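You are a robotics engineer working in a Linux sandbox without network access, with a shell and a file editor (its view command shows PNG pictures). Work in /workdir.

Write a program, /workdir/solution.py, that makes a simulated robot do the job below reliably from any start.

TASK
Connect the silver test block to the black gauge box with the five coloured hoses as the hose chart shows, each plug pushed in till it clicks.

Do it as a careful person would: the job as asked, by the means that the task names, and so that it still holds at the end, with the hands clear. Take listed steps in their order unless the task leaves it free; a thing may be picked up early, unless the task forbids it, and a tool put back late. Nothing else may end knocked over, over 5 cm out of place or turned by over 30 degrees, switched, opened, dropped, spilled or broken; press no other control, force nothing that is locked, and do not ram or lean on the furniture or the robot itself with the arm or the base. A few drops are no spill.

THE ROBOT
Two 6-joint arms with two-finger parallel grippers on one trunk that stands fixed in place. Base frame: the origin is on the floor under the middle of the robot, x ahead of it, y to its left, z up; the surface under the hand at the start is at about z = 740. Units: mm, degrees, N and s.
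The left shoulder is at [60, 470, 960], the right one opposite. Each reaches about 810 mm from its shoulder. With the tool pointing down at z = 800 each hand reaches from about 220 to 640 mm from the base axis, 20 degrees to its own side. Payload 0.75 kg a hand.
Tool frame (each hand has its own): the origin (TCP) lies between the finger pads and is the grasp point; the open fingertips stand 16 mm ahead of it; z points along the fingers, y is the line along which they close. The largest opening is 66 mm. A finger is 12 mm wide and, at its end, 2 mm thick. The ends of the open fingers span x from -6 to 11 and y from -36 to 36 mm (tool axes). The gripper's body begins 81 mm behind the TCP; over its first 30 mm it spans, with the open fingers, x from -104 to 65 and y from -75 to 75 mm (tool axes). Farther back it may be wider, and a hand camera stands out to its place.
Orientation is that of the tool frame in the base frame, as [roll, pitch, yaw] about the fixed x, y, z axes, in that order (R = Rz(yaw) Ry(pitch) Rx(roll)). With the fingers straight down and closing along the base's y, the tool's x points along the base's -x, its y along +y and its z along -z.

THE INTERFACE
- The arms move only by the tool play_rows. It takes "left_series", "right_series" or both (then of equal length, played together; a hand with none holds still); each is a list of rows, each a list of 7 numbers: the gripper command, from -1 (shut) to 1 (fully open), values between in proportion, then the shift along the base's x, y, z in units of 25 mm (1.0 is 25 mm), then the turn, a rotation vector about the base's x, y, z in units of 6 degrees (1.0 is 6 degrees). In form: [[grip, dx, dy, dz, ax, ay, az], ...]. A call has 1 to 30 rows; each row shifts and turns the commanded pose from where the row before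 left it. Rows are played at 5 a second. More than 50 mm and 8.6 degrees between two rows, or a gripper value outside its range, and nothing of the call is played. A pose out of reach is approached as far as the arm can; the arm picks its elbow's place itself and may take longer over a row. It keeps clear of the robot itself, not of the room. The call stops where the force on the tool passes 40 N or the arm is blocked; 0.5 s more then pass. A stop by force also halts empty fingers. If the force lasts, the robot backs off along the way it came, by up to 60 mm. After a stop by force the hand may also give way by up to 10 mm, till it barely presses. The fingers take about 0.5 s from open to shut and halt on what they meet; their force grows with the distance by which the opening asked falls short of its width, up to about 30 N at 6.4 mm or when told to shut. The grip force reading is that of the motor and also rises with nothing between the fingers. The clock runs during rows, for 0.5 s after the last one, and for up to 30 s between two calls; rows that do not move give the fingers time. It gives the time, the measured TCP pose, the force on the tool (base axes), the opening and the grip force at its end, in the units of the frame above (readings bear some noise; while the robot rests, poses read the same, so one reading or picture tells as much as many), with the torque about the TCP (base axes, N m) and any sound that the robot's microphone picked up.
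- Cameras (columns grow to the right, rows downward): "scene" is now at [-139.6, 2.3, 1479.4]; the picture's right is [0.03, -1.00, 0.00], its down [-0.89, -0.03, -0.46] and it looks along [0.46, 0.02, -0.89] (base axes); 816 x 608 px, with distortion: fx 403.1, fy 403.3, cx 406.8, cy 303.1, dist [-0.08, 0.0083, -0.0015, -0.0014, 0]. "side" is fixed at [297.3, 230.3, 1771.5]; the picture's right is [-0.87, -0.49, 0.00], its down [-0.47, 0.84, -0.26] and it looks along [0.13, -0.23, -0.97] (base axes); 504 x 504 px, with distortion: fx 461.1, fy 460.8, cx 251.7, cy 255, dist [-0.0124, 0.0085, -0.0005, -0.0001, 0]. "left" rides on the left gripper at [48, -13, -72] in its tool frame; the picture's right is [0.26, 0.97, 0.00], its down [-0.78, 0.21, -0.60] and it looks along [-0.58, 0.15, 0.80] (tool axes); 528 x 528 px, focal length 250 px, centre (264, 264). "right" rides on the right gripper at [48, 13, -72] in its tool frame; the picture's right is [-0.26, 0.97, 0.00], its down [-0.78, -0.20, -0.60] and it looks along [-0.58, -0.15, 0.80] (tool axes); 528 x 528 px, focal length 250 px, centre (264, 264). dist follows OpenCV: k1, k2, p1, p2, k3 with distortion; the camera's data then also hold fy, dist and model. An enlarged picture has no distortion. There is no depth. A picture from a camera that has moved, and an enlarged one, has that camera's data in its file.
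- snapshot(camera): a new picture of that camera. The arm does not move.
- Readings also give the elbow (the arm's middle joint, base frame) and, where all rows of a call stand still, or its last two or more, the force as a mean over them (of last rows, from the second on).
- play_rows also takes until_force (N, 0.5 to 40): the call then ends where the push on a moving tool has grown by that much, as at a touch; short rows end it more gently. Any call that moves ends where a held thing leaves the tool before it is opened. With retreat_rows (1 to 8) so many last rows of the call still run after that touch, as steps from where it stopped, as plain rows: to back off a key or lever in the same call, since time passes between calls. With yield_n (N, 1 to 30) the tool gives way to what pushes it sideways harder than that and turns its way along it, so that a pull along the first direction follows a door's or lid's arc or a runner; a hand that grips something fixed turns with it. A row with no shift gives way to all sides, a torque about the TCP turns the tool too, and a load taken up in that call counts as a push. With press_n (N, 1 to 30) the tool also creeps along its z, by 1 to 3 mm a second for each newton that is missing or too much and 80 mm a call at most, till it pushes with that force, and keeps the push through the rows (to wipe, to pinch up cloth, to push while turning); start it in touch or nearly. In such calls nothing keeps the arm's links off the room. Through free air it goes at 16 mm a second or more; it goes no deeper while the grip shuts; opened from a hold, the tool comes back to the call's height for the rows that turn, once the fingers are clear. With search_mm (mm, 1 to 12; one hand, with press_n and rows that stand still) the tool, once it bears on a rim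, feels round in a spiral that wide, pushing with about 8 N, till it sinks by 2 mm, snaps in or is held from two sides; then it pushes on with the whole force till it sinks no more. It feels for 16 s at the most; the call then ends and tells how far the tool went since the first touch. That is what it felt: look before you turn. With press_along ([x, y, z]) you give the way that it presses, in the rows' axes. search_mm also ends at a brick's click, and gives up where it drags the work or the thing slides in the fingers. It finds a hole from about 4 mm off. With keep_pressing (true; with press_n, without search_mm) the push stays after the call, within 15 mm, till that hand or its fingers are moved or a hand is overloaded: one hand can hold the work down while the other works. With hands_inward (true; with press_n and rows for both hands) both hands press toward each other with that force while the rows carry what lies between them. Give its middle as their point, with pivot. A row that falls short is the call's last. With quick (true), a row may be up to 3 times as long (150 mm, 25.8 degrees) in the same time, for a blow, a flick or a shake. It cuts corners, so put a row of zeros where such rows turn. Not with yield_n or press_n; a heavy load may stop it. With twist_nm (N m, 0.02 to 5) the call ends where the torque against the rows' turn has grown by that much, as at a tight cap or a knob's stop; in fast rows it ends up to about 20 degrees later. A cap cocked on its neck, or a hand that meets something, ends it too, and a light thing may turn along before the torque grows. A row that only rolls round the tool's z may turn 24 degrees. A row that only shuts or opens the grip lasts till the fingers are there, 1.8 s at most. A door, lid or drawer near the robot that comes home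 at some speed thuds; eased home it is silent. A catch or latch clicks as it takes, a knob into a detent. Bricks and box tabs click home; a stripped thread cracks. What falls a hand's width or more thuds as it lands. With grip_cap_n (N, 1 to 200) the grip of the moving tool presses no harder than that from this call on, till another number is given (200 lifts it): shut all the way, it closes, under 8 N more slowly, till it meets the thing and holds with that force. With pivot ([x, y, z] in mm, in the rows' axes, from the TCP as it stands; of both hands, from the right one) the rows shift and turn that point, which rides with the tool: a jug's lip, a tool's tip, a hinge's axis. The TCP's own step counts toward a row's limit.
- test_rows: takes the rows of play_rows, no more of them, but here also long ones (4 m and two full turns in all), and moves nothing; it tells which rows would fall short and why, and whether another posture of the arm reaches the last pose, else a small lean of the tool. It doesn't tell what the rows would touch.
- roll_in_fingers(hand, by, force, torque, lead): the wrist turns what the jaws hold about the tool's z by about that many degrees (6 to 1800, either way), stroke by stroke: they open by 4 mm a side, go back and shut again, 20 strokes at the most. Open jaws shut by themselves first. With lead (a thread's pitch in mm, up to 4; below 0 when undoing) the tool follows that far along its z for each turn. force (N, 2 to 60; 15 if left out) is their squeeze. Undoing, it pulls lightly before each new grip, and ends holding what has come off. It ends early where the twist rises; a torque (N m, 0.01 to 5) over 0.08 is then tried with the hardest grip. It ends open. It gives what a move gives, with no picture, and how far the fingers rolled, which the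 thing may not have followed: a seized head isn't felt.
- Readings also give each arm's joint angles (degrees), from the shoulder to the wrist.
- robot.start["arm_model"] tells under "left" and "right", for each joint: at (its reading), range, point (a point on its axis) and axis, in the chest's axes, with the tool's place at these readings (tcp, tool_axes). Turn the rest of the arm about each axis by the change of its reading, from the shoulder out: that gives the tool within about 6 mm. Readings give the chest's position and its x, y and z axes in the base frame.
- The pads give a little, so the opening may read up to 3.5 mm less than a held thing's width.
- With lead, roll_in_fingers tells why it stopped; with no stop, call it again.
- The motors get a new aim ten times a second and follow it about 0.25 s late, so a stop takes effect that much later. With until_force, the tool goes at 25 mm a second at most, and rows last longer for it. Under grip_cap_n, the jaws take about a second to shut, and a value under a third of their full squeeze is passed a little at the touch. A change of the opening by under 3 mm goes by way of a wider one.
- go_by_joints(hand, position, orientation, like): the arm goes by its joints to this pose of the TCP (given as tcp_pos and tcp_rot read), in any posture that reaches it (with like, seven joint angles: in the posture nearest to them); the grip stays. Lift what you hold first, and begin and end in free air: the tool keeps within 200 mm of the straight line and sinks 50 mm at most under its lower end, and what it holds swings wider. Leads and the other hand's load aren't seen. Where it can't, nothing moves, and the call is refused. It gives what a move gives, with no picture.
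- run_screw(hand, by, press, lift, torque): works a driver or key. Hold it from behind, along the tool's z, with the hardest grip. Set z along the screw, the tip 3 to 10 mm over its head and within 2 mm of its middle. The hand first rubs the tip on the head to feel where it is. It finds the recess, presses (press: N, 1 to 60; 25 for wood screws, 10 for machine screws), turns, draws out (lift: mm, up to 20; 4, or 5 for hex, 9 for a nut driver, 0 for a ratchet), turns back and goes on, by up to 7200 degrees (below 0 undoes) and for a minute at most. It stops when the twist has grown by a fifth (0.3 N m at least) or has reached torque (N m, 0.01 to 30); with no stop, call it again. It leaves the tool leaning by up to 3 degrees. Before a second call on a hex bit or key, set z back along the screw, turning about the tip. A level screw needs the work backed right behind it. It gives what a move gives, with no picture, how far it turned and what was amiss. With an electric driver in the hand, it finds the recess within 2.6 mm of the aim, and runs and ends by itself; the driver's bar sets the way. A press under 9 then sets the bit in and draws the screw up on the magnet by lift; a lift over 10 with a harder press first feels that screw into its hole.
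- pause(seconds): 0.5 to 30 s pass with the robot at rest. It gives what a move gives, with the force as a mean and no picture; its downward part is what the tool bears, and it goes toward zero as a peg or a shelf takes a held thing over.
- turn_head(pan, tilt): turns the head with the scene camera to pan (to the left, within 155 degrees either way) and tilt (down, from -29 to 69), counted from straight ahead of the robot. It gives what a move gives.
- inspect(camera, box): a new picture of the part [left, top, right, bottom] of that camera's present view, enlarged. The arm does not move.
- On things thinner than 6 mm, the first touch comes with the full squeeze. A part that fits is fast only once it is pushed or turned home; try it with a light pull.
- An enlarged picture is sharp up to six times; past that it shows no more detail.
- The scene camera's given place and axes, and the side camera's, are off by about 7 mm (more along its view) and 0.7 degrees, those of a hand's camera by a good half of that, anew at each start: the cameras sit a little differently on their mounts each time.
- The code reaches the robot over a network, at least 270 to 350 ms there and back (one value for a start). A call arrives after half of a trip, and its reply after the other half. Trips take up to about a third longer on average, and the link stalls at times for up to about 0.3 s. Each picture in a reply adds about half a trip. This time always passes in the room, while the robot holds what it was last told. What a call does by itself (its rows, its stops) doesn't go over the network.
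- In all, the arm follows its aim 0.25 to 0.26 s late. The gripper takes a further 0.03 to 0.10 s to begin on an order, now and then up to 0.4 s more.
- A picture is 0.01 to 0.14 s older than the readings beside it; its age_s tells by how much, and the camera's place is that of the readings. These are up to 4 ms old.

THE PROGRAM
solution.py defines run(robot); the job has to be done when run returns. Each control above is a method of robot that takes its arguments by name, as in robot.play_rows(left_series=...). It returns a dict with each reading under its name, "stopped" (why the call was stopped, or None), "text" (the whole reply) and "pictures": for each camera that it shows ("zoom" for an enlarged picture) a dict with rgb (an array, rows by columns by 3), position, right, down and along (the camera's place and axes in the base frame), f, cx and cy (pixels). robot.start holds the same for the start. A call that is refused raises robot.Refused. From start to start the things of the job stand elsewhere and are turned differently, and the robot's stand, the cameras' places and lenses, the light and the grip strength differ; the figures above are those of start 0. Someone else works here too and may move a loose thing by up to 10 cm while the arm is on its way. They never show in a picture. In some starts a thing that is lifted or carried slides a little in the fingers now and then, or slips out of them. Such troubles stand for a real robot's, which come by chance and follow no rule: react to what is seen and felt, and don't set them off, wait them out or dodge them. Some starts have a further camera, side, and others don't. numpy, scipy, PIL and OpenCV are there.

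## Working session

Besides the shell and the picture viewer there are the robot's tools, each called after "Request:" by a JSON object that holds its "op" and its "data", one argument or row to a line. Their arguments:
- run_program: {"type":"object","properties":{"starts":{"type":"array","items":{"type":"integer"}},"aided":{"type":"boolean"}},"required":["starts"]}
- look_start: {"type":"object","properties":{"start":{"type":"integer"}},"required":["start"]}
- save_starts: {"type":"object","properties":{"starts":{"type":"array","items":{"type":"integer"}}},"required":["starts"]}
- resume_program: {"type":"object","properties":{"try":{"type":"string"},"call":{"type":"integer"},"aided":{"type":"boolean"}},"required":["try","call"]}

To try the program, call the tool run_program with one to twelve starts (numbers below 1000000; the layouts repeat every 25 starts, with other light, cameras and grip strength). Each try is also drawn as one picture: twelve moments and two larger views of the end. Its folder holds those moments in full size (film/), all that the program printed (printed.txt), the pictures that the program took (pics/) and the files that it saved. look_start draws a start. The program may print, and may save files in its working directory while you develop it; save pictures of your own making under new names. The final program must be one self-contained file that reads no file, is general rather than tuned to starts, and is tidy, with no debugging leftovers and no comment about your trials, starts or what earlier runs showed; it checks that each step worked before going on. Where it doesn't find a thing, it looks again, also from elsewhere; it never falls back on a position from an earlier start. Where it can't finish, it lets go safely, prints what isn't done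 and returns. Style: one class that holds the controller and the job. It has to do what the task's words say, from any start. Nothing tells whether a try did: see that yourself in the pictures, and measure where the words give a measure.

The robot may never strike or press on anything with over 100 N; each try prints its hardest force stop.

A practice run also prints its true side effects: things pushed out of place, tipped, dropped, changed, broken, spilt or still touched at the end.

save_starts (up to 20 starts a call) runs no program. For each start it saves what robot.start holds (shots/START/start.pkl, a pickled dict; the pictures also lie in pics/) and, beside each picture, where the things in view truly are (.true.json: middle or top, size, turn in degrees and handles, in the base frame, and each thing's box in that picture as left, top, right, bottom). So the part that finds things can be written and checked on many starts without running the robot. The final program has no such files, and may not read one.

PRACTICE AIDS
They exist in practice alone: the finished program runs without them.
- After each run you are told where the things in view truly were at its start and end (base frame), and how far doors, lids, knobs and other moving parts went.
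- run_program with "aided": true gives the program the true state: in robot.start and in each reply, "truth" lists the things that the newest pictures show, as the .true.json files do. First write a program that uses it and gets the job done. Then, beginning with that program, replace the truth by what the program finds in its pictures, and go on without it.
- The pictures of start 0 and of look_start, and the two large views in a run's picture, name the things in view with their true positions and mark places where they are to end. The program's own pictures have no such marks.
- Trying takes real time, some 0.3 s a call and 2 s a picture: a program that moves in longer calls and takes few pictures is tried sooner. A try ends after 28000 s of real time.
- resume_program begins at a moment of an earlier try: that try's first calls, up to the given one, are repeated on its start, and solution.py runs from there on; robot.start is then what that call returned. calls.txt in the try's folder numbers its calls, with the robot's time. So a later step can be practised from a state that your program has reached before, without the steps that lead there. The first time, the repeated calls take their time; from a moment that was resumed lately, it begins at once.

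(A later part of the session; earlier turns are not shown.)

View /workdir/tmp/a.png

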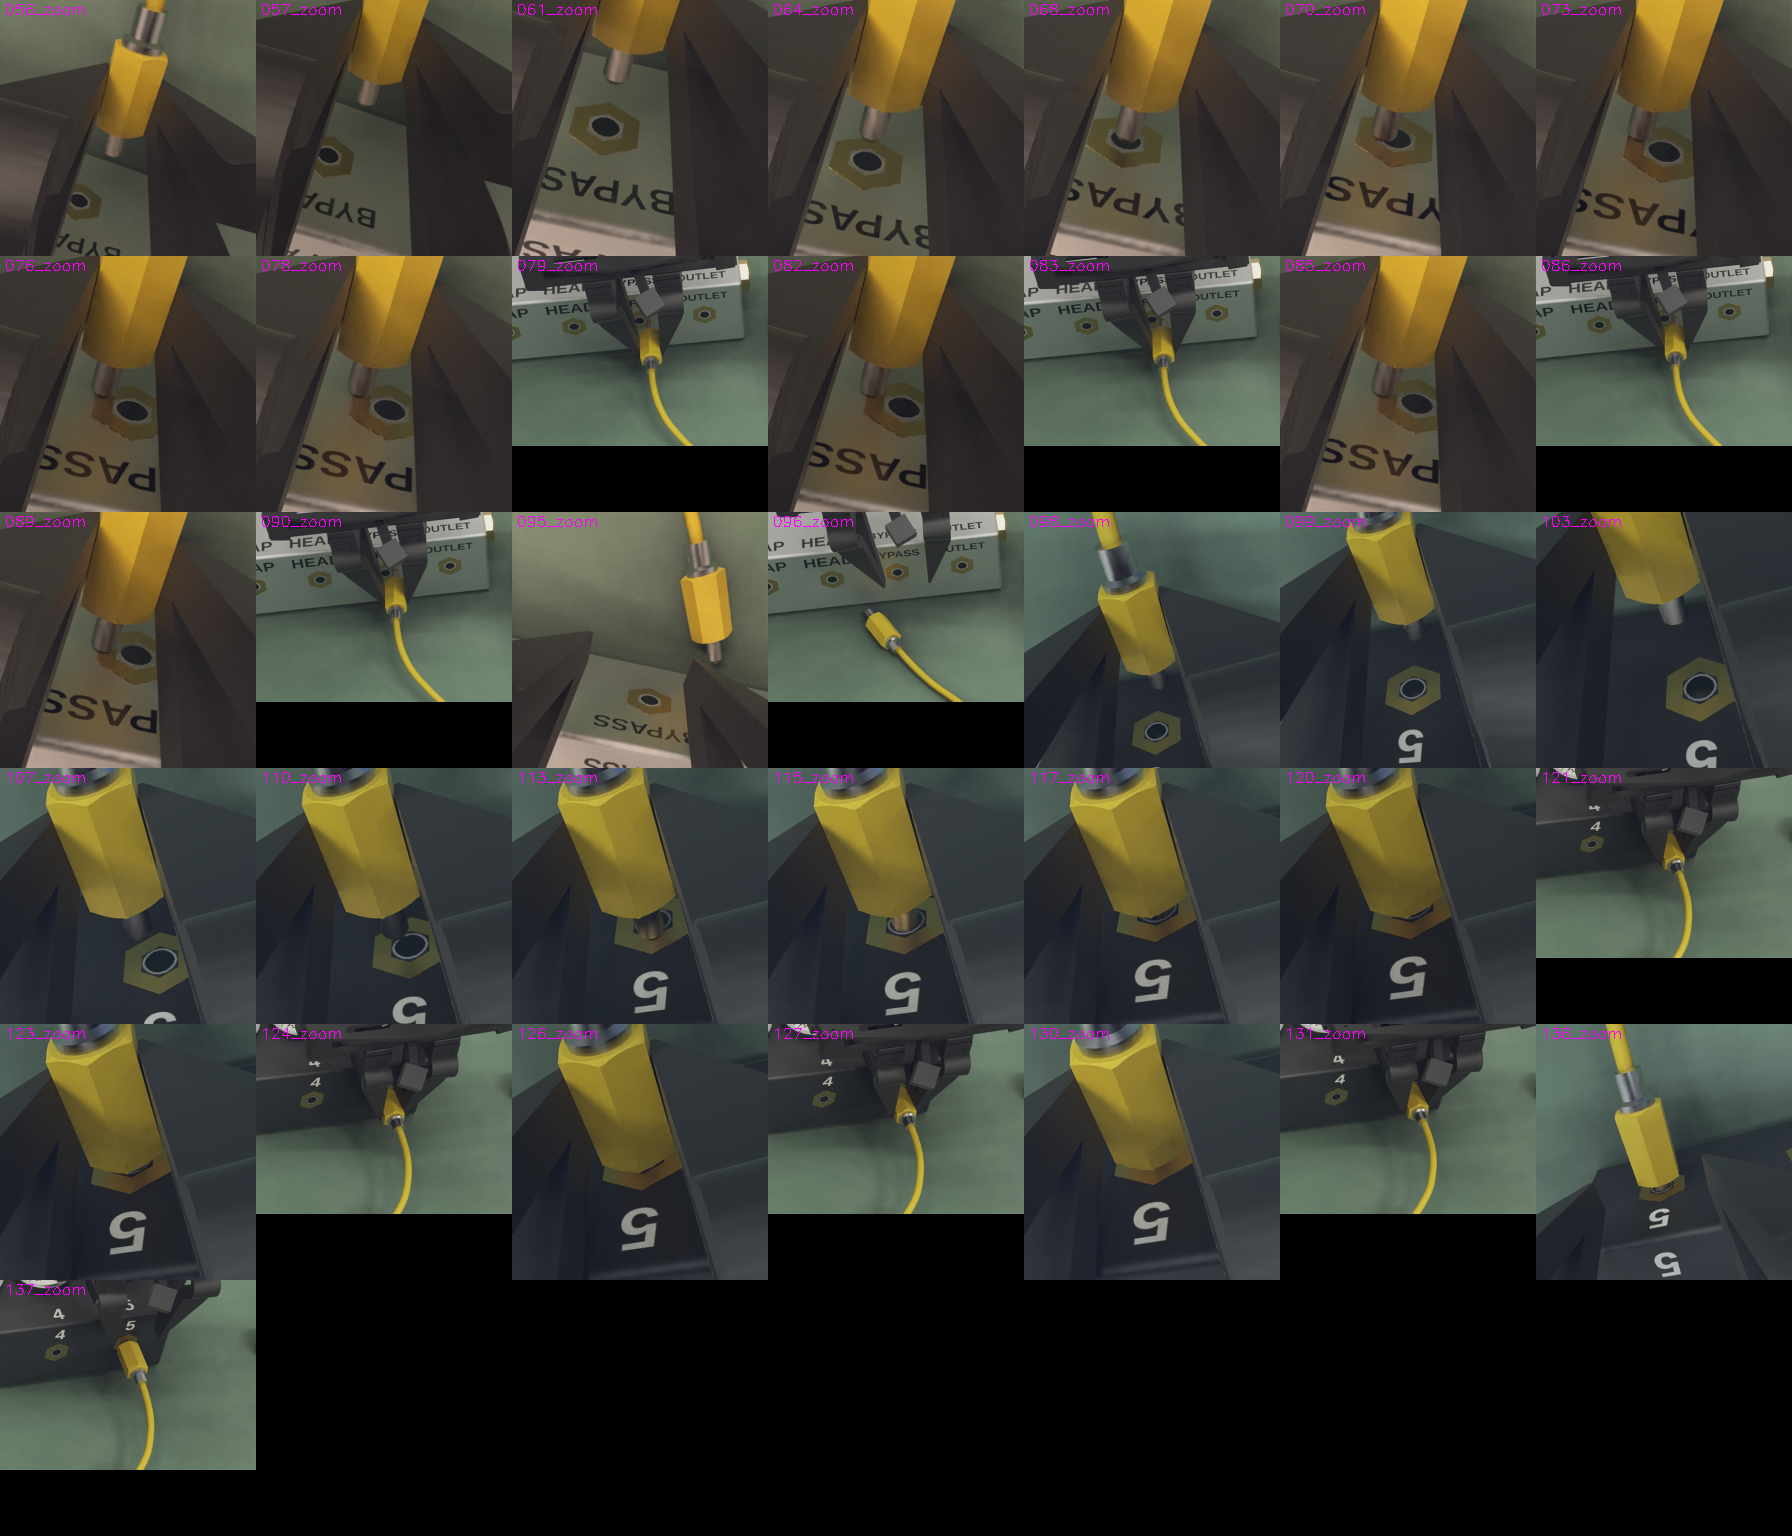

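```bash
cd /workdir; echo ------; cat tmp/kin.py; echo ------; cat tmp/vis.py
```

```text
------
import numpy as np
from scipy.spatial.transform import Rotation as Rot
class Arm:
    def __init__(s,m,chest):
        k=[i for i in range(7) if np.linalg.norm(m['axis'][i])>0.5]
        s.k=k
        s.at=np.radians(np.array(m['at'])[k]); s.pt=np.array(m['point'])[k]+chest
        ax=np.array(m['axis'])[k]; s.ax=ax/np.linalg.norm(ax,axis=1)[:,None]
        s.tcp=np.array(m['tcp'])+chest; s.R=Rot.from_matrix(np.array(m['tool_axes']).T).as_matrix()
    def fk(s,q):
        R=np.eye(3);t=np.zeros(3);A=[];P=[]
        for a,p,d in zip(s.ax,s.pt,q-s.at):
            A.append(R@a);P.append(R@p+t)
            Q=Rot.from_rotvec(a*d).as_matrix()
            t=t+R@(p-Q@p);R=R@Q
        p=R@s.tcp+t
        A=np.array(A);P=np.array(P)
        return p,R@s.R,np.vstack([np.cross(A,p-P).T,A.T])
    def ik(s,p,R,q):
        q=q.copy()
        for i in range(30):
            p0,R0,J=s.fk(q)
            e=np.r_[p-p0,Rot.from_matrix(R@R0.T).as_rotvec()]
            dq=np.linalg.solve(J,e); q+=dq*min(1,0.3/max(1e-9,abs(dq).max()))
            if abs(dq).max()<1e-6:break
        return q
------
import numpy as np, cv2
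from scipy.spatial.transform import Rotation as Rot
from scipy import ndimage
np.set_printoptions(precision=2,suppress=True,linewidth=200)
def ramp(x,a,b): return np.clip((x-a)/(b-a),0,1)
class View:
    def __init__(s,p,cast=None):
        s.rgb=p['rgb'].astype(np.float32); s.pos=np.array(p['position'],float)
        s.R=Rot.from_matrix(np.array([p['right'],p['down'],p['along']]).T).as_matrix()
        s.f=p['f']; s.c=np.array([p['cx'],p['cy']])-0.5
        l=np.log(np.maximum(cv2.GaussianBlur(s.rgb,(0,0),1.0)-np.float32([0,2,11]),8))
        a,b,s.l=l[...,0]-l[...,1],l[...,2]-l[...,1],l[...,1]
        if cast is None:
            m=(a+b<-0.25)&(a<-0.02)&(b<-0.1)&(s.l>3.8); f=np.c_[a[m],b[m]]; cast=np.median(f,0)
            for i in range(3): cast=np.median(f[np.linalg.norm(f-cast,axis=1)<0.08],0)
        s.cast=cast; s.a,s.b=a-cast[0],b-cast[1]
        m=np.hypot(s.a,s.b)<0.06
        s.l=s.l-(np.percentile(s.l[m],70) if m.sum()>500 else 4.6)
    def like(s,c):
        a,b=s.a,s.b
        if c=='red': m=ramp(a,.45,.8)*ramp(b,-.35,-.2)
        if c=='yellow': m=ramp(-b,.35,.7)*ramp(a,.55,.42)
        if c=='green': m=ramp(-.8*a-.6*b,.06,.26)*ramp(a,0,-.08)
        if c=='blue': m=ramp(-.55*a+.83*b,.3,.52)
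        if c=='white': m=ramp(np.hypot(a-.15,b-.15),.17,.1)*ramp(s.l,-.45,0.05)
        return m.astype(np.float32)
    def project(s,P):
        v=(P-s.pos)@s.R
        return v[...,:2]/v[...,2:]*s.f+s.c
    def sample(s,u,img=None):
        u=u.astype(np.float32)
        return cv2.remap(s.rgb if img is None else img,u[...,0],u[...,1],cv2.INTER_LINEAR,borderMode=cv2.BORDER_REPLICATE)
    def ray(s,u):
        d=s.R@np.r_[(np.array(u)-s.c)/s.f,1]; return d/np.linalg.norm(d)
def plug_edges(eye,L=13.4,r0=7.25,k=0.56,rc0=5.97,a=7.5):
    """x: towards pin. returns points, tangents, outward (0 for inner edges), kind"""
    P=[];T=[];K=[];O=[]
    rc=a/np.cos(np.pi/6)
    ang=np.pi/3*np.arange(6)
    n=np.c_[0*ang,np.cos(ang),np.sin(ang)]; t=np.c_[0*ang,-np.sin(ang),np.cos(ang)]
    vis=n@eye>a
    X=np.array([1.,0,0])
    for i in range(6):
        j=(i+1)%6
        if vis[i] or vis[j]:
            for x in np.linspace(-12,12,21):
                P.append(a*n[i]+t[i]*rc/2+X*x);T.append(X);K.append(0 if vis[i] and vis[j] else 1);O.append((n[i]+n[j])*K[-1])
        if n[i]@eye>a+0.15*np.linalg.norm(eye):
            for sg in(1,-1):
                for w in np.linspace(-3.6,3.6,11):
                    rho=np.hypot(a,w)
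                    P.append(a*n[i]+t[i]*w+X*sg*(L-(rho-r0)*k));T.append(t[i]-X*sg*k*w/rho);K.append(2 if sg>0 else 3);O.append(X*(sg>0))
    for b in np.arctan2(eye[2],eye[1])+np.linspace(-1.1,1.1,21):
        P.append([-L,rc0*np.cos(b),rc0*np.sin(b)]);T.append([0,-np.sin(b),np.cos(b)]);K.append(4);O.append(-X)
    return np.array(P),np.array(T),np.array(O),np.array(K)
def socket_edges(eye,Ro=10.05,Ri=5.0):
    P=[];T=[];O=[];K=[]
    for i in range(6):
        n=np.array([0,np.cos(i*np.pi/3),np.sin(i*np.pi/3)]);t=np.cross([1,0,0],n)
        for r,sg,m in((Ro,1,12),(Ri,-1,6)):
            for w in np.linspace(-.4,.4,m):
                P.append(n*r*.866+t*w*r);T.append(t);O.append(n*sg);K.append(int(sg<0))
    return np.array(P),np.array(T),np.array(O),np.array(K)
def draw(v,P,col=(255,0,255),im=None,k=1):
    if im is None: im=cv2.resize(np.clip(v.rgb,0,255).astype('uint8'),None,fx=k,fy=k,interpolation=cv2.INTER_CUBIC)
    for u in v.project(P): cv2.circle(im,tuple(np.round(((u+.5)*k-.5)*8).astype(int)),10,col,-1,cv2.LINE_AA,3)
    return im
def search(v,P,T,O,span,M):
    u=v.project(P); t=v.project(P+0.1*T)-u; t/=np.linalg.norm(t,axis=1)[:,None]
    n=np.c_[-t[:,1],t[:,0]]
    side=np.sign(((v.project(P+0.1*O)-u)*n).sum(1)); n[side<0]*=-1
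    s=np.arange(-span-5,span+6.)
    g=u[:,None]+s[None,:,None]*n[:,None]
    prof=sum(v.sample(g+k*t[:,None]) for k in(-3,-1.5,0,1.5,3))/5
    m=sum(v.sample(g+k*t[:,None],M) for k in(-2,0,2))/3
    G=np.linalg.norm(ndimage.gaussian_filter1d(prof,1.0,axis=1,order=1,mode='nearest'),axis=2)
    mi,mo=(np.roll(m,3,1)+np.roll(m,4,1))/2,(np.roll(m,-3,1)+np.roll(m,-4,1))/2
    S=G/(G+1.5)*np.where(side[:,None]!=0,np.clip(1.5*(mi-mo),0,1),np.minimum(mi,mo)*(span<10))
    peak=(G>=np.roll(G,1,1))&(G>=np.roll(G,-1,1))&(abs(s)<=span)
    S=S*peak
    j=np.clip((S*(1-0.5*(s/(span+6))**2)).argmax(1),1,len(s)-2); i=np.arange(len(P))
    a,b,c=G[i,j-1],G[i,j],G[i,j+1]
    off=s[j]+np.clip(0.5*(a-c)/np.minimum(a-2*b+c,-1e-6),-.5,.5)
    h,w=v.rgb.shape[:2]
    ins=(u[:,0]>3)&(u[:,1]>3)&(u[:,0]<w-4)&(u[:,1]<h-4)
    return u+off[:,None]*n,n,S[i,j]*ins
def fit(v,model,M,p,R,sig,spans=(14,8,4,3),start=None):
    p0,R0=p.copy(),R.copy()
    if start: p,R=start
    for span in spans:
        P,T,O,K=model(R.T@(v.pos-p))
        q,n,w=search(v,P@R.T+p,T@R.T,O@R.T,span,M)
        for it in range(5):
            def res(d): return ((v.project(P@(R@Rot.from_rotvec(d[3:]).as_matrix()).T+p+R0@d[:3])-q)*n).sum(1)
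            r=res(np.zeros(6)); J=np.array([(res(e*1e-4)-r)/1e-4 for e in np.eye(6)]).T
            c=max(0.5,span/6)
            W=w/(1+(r/c)**2)/c**2*0.3
            d0=np.r_[R0.T@(p-p0),Rot.from_matrix(R0.T@R).as_rotvec()]
            H=J.T@(J*W[:,None])+np.diag(1/sig**2)
            d=-np.linalg.solve(H,J.T@(W*r)+d0/sig**2)
            p=p+R0@d[:3];R=R@Rot.from_rotvec(d[3:]).as_matrix()
    r=res(np.zeros(6))
    return p,R,float(np.mean(w/(1+(r/0.8)**2))),dict(P=P,K=K,r=r,w=w,q=q,n=n,sd=np.sqrt(np.diag(np.linalg.inv(H))))
def pose(r,h):
    return np.array(r[h+'_tcp_pos'],float), Rot.from_euler('xyz',r[h+'_tcp_rot'],degrees=True).as_matrix()
def tool_view(p,h,cast=None):
    v=View(p,cast); s=-1 if h=='left' else 1
    v.pos=np.array([48,13*s,-72.])
    v.R=Rot.from_matrix(np.array([[-.26*s,.97,0],[-.78,-.205*s,-.6],[-.58,-.15*s,.8]]).T).as_matrix()
    return v
def find_socket(v,p,R,model,hide=None):
    """p,R: guess, x into the box"""
    M=(-v.b/0.35).astype(np.float32)
    u0=v.project(p); ang=np.pi/6+np.pi/3*np.arange(6)
    def hexa(r): return v.project(p+np.c_[0*ang,r*np.cos(ang),r*np.sin(ang)]@R.T)-u0
    n=int(abs(hexa(14)).max())+2; T=[]
    for r in (13,10,5):
        t=np.zeros((2*n+1,2*n+1),np.float32); cv2.fillConvexPoly(t,np.round(hexa(r)+n).astype(np.int32),1); T.append(t)
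    ring=T[1]-T[2]; Y=np.clip(M,-1,2.5); W=np.ones_like(Y) if hide is None else 1-hide
    def mean(k): return cv2.filter2D(Y*W,-1,k/k.sum(),borderType=cv2.BORDER_CONSTANT)/(cv2.filter2D(W,-1,k/k.sum(),borderType=cv2.BORDER_CONSTANT)+.05)
    S=np.minimum(mean(ring)-mean(T[0]-T[1]),mean(ring)-mean(T[2]))
    j,i=np.unravel_index(S.argmax(),S.shape)
    p=v.pos+v.ray((i,j))*np.linalg.norm(p-v.pos)
    return fit(v,model,M,p,R,np.r_[8,8,8,np.radians([4,5,5])],spans=(16,10,6,4,3))
```

```bash
cd /workdir; cat tmp/base3.py; echo ------; cat tmp/t3.py; echo -----; cat tmp/load.py; cat tmp/m.py; ls runs; ls runs/013_start0
```

```text
import pickle
PLAY=np.radians([0.15,1.15,0.43,0.17,0.26,0.17])
STIFF=np.array([200,100,190,100,120,60.])
H=('left','right')
def down(yaw,pitch=0):
    return (Rot.from_euler('z',yaw,degrees=True)*Rot.from_euler('y',pitch,degrees=True)).as_matrix()@np.diag([-1.,1,-1])
class X:
    def __init__(s,robot):
        s.robot=robot; s.r=robot.start; s.grip={h:(1 if s.r[h+'_finger_gap']>40 else -1) for h in H}
        s.arm={h:Arm(s.r['arm_model'][h],np.array([0,0,960.])) for h in H}
        s.z={h:np.zeros(6) for h in H}; s.now={h:pose(s.r,h) for h in H}
        s.f=open('dbg.txt','w'); s.log=[]
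    def P(s,*a): print(*a,file=s.f,flush=True)
    def q(s,h):
        return s.arm[h].ik(*s.now[h],np.radians(np.array(s.r[h+'_joint angles'])[s.arm[h].k]))
    def show(s,tag,hs=H):
        r=s.r
        s.P(tag,r['t'],[l for l in r['text'].split('\n') if not l.startswith(('left','right','chest','head','t:','stops so'))],*[(r[h+'_tcp_pos'],r[h+'_tcp_rot'],'F',r[h+'_ft_force'],r[h+'_finger_gap']) for h in hs])
        s.log.append((tag,dict(s.z),{k:v for k,v in r.items() if k!='pictures'}))
    def pic(s,cam,box=None):
        r=s.robot.inspect(camera=cam,box=box) if box else s.robot.snapshot(camera=cam)
        p=list(r['pictures'].values())[0]
        s.log.append(('pic',cam,p,{k:v for k,v in s.r.items() if k!='pictures'},r.get('truth')))
        return p
    def play(s,tag,rows,**kw):
        s.r=s.robot.play_rows(**{h+'_series':[[float(x) for x in r] for r in v] for h,v in rows.items()},**kw)
        s.now={h:pose(s.r,h) for h in H}; s.show(tag,rows)
    def gripper(s,g,**kw):
        s.grip.update(g); s.play('grip',{h:[[g[h],0,0,0,0,0,0]]*2 for h in g},**kw)
    def go(s,tg,step=30,force=None,rest=2,contact=False,**kw):
        n=1;rows={};st={}
        for h,(p,R) in tg.items():
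            p0,R0=s.now[h]
            n=max(n,int(np.ceil(np.linalg.norm(np.array(p)-p0)/step)),int(np.ceil(np.degrees(Rot.from_matrix(R@R0.T).magnitude())/6)))
        for h,(p,R) in tg.items():
            A=s.arm[h];p0,R0=s.now[h]; p=np.array(p,float); z=s.z[h]
            rv=Rot.from_matrix(R@R0.T).as_rotvec()
            qs=[s.q(h)]
            for i in range(1,n+1): qs.append(A.ik(p0+(p-p0)*i/n,Rot.from_rotvec(rv*i/n).as_matrix()@R0,qs[-1]))
            path=[qs[0]+z]; z=np.clip(z,-PLAY,PLAY)
            for i in range(n):
                d=qs[i+1]-qs[i]
                z=np.where(abs(d)*n>np.radians(0.04),PLAY*np.sign(d),z)
                if i==0 and force is None: path.append(qs[0]+z)
                path.append(qs[i+1]+z)
            if force is not None:
                load=A.fk(qs[-1])[2][:3].T@force/1000/STIFF
                extra=s.z[h]-np.clip(s.z[h],-PLAY,PLAY)
                path=[path[0]]+[q+extra+(load-extra)*(i+1)/n for i,q in enumerate(path[1:])]
            c=[A.fk(q)[:2] for q in path]
            rows[h]=[[s.grip[h],*((b[0]-a[0])/25),*(Rot.from_matrix(b[1]@a[1].T).as_rotvec(degrees=True)/6)] for a,b in zip(c,c[1:])]+[[s.grip[h],0,0,0,0,0,0]]*rest
            st[h]=(qs[0],path[-1],z)
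        s.play('go',rows,**kw)
        for h,(q0,aim,z) in st.items():
            q=s.q(h)
            moved=(q-q0)*np.sign(z)>np.radians(0.1)
            s.z[h]=np.zeros(6) if s.r['stopped'] else aim-q if contact else np.where(moved,z,np.clip(aim-q,-PLAY,PLAY))
            s.P('      err',h,np.array(tg[h][0])-s.now[h][0],'dq',np.degrees(q-q0),'slack',np.degrees(aim-q-z))
    def save(s): pickle.dump(s.log,open('log.pkl','wb'))
------
F=np.diag([-1.,1,-1])
def tr(x):
    return [(t['centre'],t['tilt']) for t in x.log[-1][4] or [] if t['name']=='yellow test plug' or 'block' in t['name'] or 'box' in t['name']]
def align(a,b):
    c=np.cross(a,b); return Rot.from_rotvec(c/max(np.linalg.norm(c),1e-9)*np.arctan2(np.linalg.norm(c),a@b)).as_matrix()
def run(robot):
    x=X(robot); sc=x.pic('scene')
    for h in H:
        x.z[h]=PLAY*[-1,1,-1,0,1,-1]*(h=='left')
        cast=View(x.pic(h)).cast
        v=tool_view(x.pic(h,[164,150,364,350]),h,cast)
        p,R,q,d=fit(v,plug_edges,v.like('yellow'),np.array([3,0,8.]),F,np.r_[6,3,6,np.radians([3,15,2])],spans=(40,40,25,14,8,4,3))
        x.P('plug',p,q)
        def look(gap,box=[198,200,330,332]):
            pic=x.pic(h,box); v=tool_view(pic,h,cast); w=View(pic,cast)
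            tR=w.R@v.R.T; tp=w.pos-tR@v.pos
            hide=np.zeros(v.a.shape,np.float32); cv2.fillConvexPoly(hide,cv2.convexHull(v.project(d['P']@R.T+p).astype(np.int32)),1); hide=cv2.dilate(hide,np.ones((9,9)))
            ps,Rs,qs,ds=find_socket(v,p+R[:,0]*(26+gap),R,socket_edges,hide)
            x.P('  LOOK',R.T@(ps-p),Rot.from_matrix(R.T@Rs).as_euler('xyz',degrees=True),round(qs,2),ds['sd'][:3],'world',tp+tR@ps,tr(x))
            return x.now[h][0]+x.now[h][1]@ps+(tp-x.now[h][0])*0,x.now[h][1]@Rs[:,0],tp+tR@ps
        def target(S,n,gap):
            tR=align(x.now[h][1]@R[:,0],n)@x.now[h][1]
            return S-n*(26+gap)-tR@p,tR
        _,n,S=look(24,[176,200,352,376])
        x.go({h:target(S,n,32)},step=5); x.go({h:target(S,n,20)},step=4)
        _,n,S=look(20,[198,230,330,362])
        tR=target(S,n,0)[1]
        def tg(gap): return S-n*(24.5+gap)-x.now[h][1]@p,tR
        x.go({h:tg(15)},step=3); x.go({h:tg(11)},step=3)
        _,_,S=look(11)
        x.go({h:tg(7)},step=3); x.go({h:tg(3)},step=3)
        look(3)
        sb=[int(v) for v in np.r_[View(sc,cast).project(S)-[40,25],View(sc,cast).project(S)+[40,35]]]
        for gap in (-2,-7,-12):
            x.go({h:tg(gap)},step=3,contact=True); look(gap)
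        for f in (3,6,9,12):
            x.go({h:tg(-12)},step=3,force=n*f,contact=True); look(-10); x.pic('scene',sb)
        x.go({h:x.now[h]},force=n*0,contact=True)
        x.gripper({h:0.0}); x.go({h:(x.now[h][0]+[0,0,25],x.now[h][1])}); x.pic(h,[164,100,364,300]); x.pic('scene',sb); x.P(tr(x))
    x.save()
-----
import pickle,glob,numpy as np,cv2
def logs(pat):
    for d in sorted(glob.glob('runs/'+pat),key=lambda s:(s.split('_')[0],int(s.split('start')[1]))):
        try: yield int(d.split('start')[1]),pickle.load(open(d+'/log.pkl','rb'))
        except FileNotFoundError: pass
def grid(ims,cols,sz=None,f='tmp/a.png'):
    if sz: ims=[cv2.resize(i,(sz,int(i.shape[0]*sz/i.shape[1])),interpolation=cv2.INTER_AREA) for i in ims]
    H=max(i.shape[0] for i in ims);W=max(i.shape[1] for i in ims)
    ims=[cv2.copyMakeBorder(i,0,H-i.shape[0],0,W-i.shape[1],0) for i in ims]
    while len(ims)%cols: ims.append(np.zeros_like(ims[0]))
    cv2.imwrite(f,np.vstack([np.hstack(ims[i:i+cols]) for i in range(0,len(ims),cols)])[:,:,::-1])
import sys,cv2,numpy as np,glob,os
# usage: m.py rundir cols size names...
d=sys.argv[1]; cols=int(sys.argv[2]); sz=int(sys.argv[3]); fs=[]
for n in sys.argv[4:]:
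    fs+=sorted(glob.glob(os.path.join(d,n+'*.png'))+glob.glob(os.path.join(d,n+'*.jpg')))
ims=[]
for f in fs:
    im=cv2.imread(f); k=sz/im.shape[1]
    im=cv2.resize(im,None,fx=k,fy=k,interpolation=cv2.INTER_AREA if k<1 else cv2.INTER_CUBIC)
    cv2.putText(im,os.path.basename(f)[:-4],(4,14),0,0.5,(255,0,255),1); ims.append(im)
H=max(i.shape[0] for i in ims)
ims=[cv2.copyMakeBorder(i,0,H-i.shape[0],0,sz-i.shape[1],0) for i in ims]
while len(ims)%cols: ims.append(np.zeros_like(ims[0]))
cv2.imwrite('tmp/a.png',np.vstack([np.hstack(ims[i:i+cols]) for i in range(0,len(ims),cols)]))
003_start4
004_start0
005_start0
005_start1
005_start2
006_start0
007_start25
007_start26
007_start27
007_start28
007_start29
007_start30
007_start31
007_start32
007_start33
007_start34
007_start35
007_start36
008_start39
009_start0
010_start0
011_start0
012_start0
013_start0
calls.txt
dbg.txt
film
film.png
log.pkl
pics
printed.txt
solution.py
```

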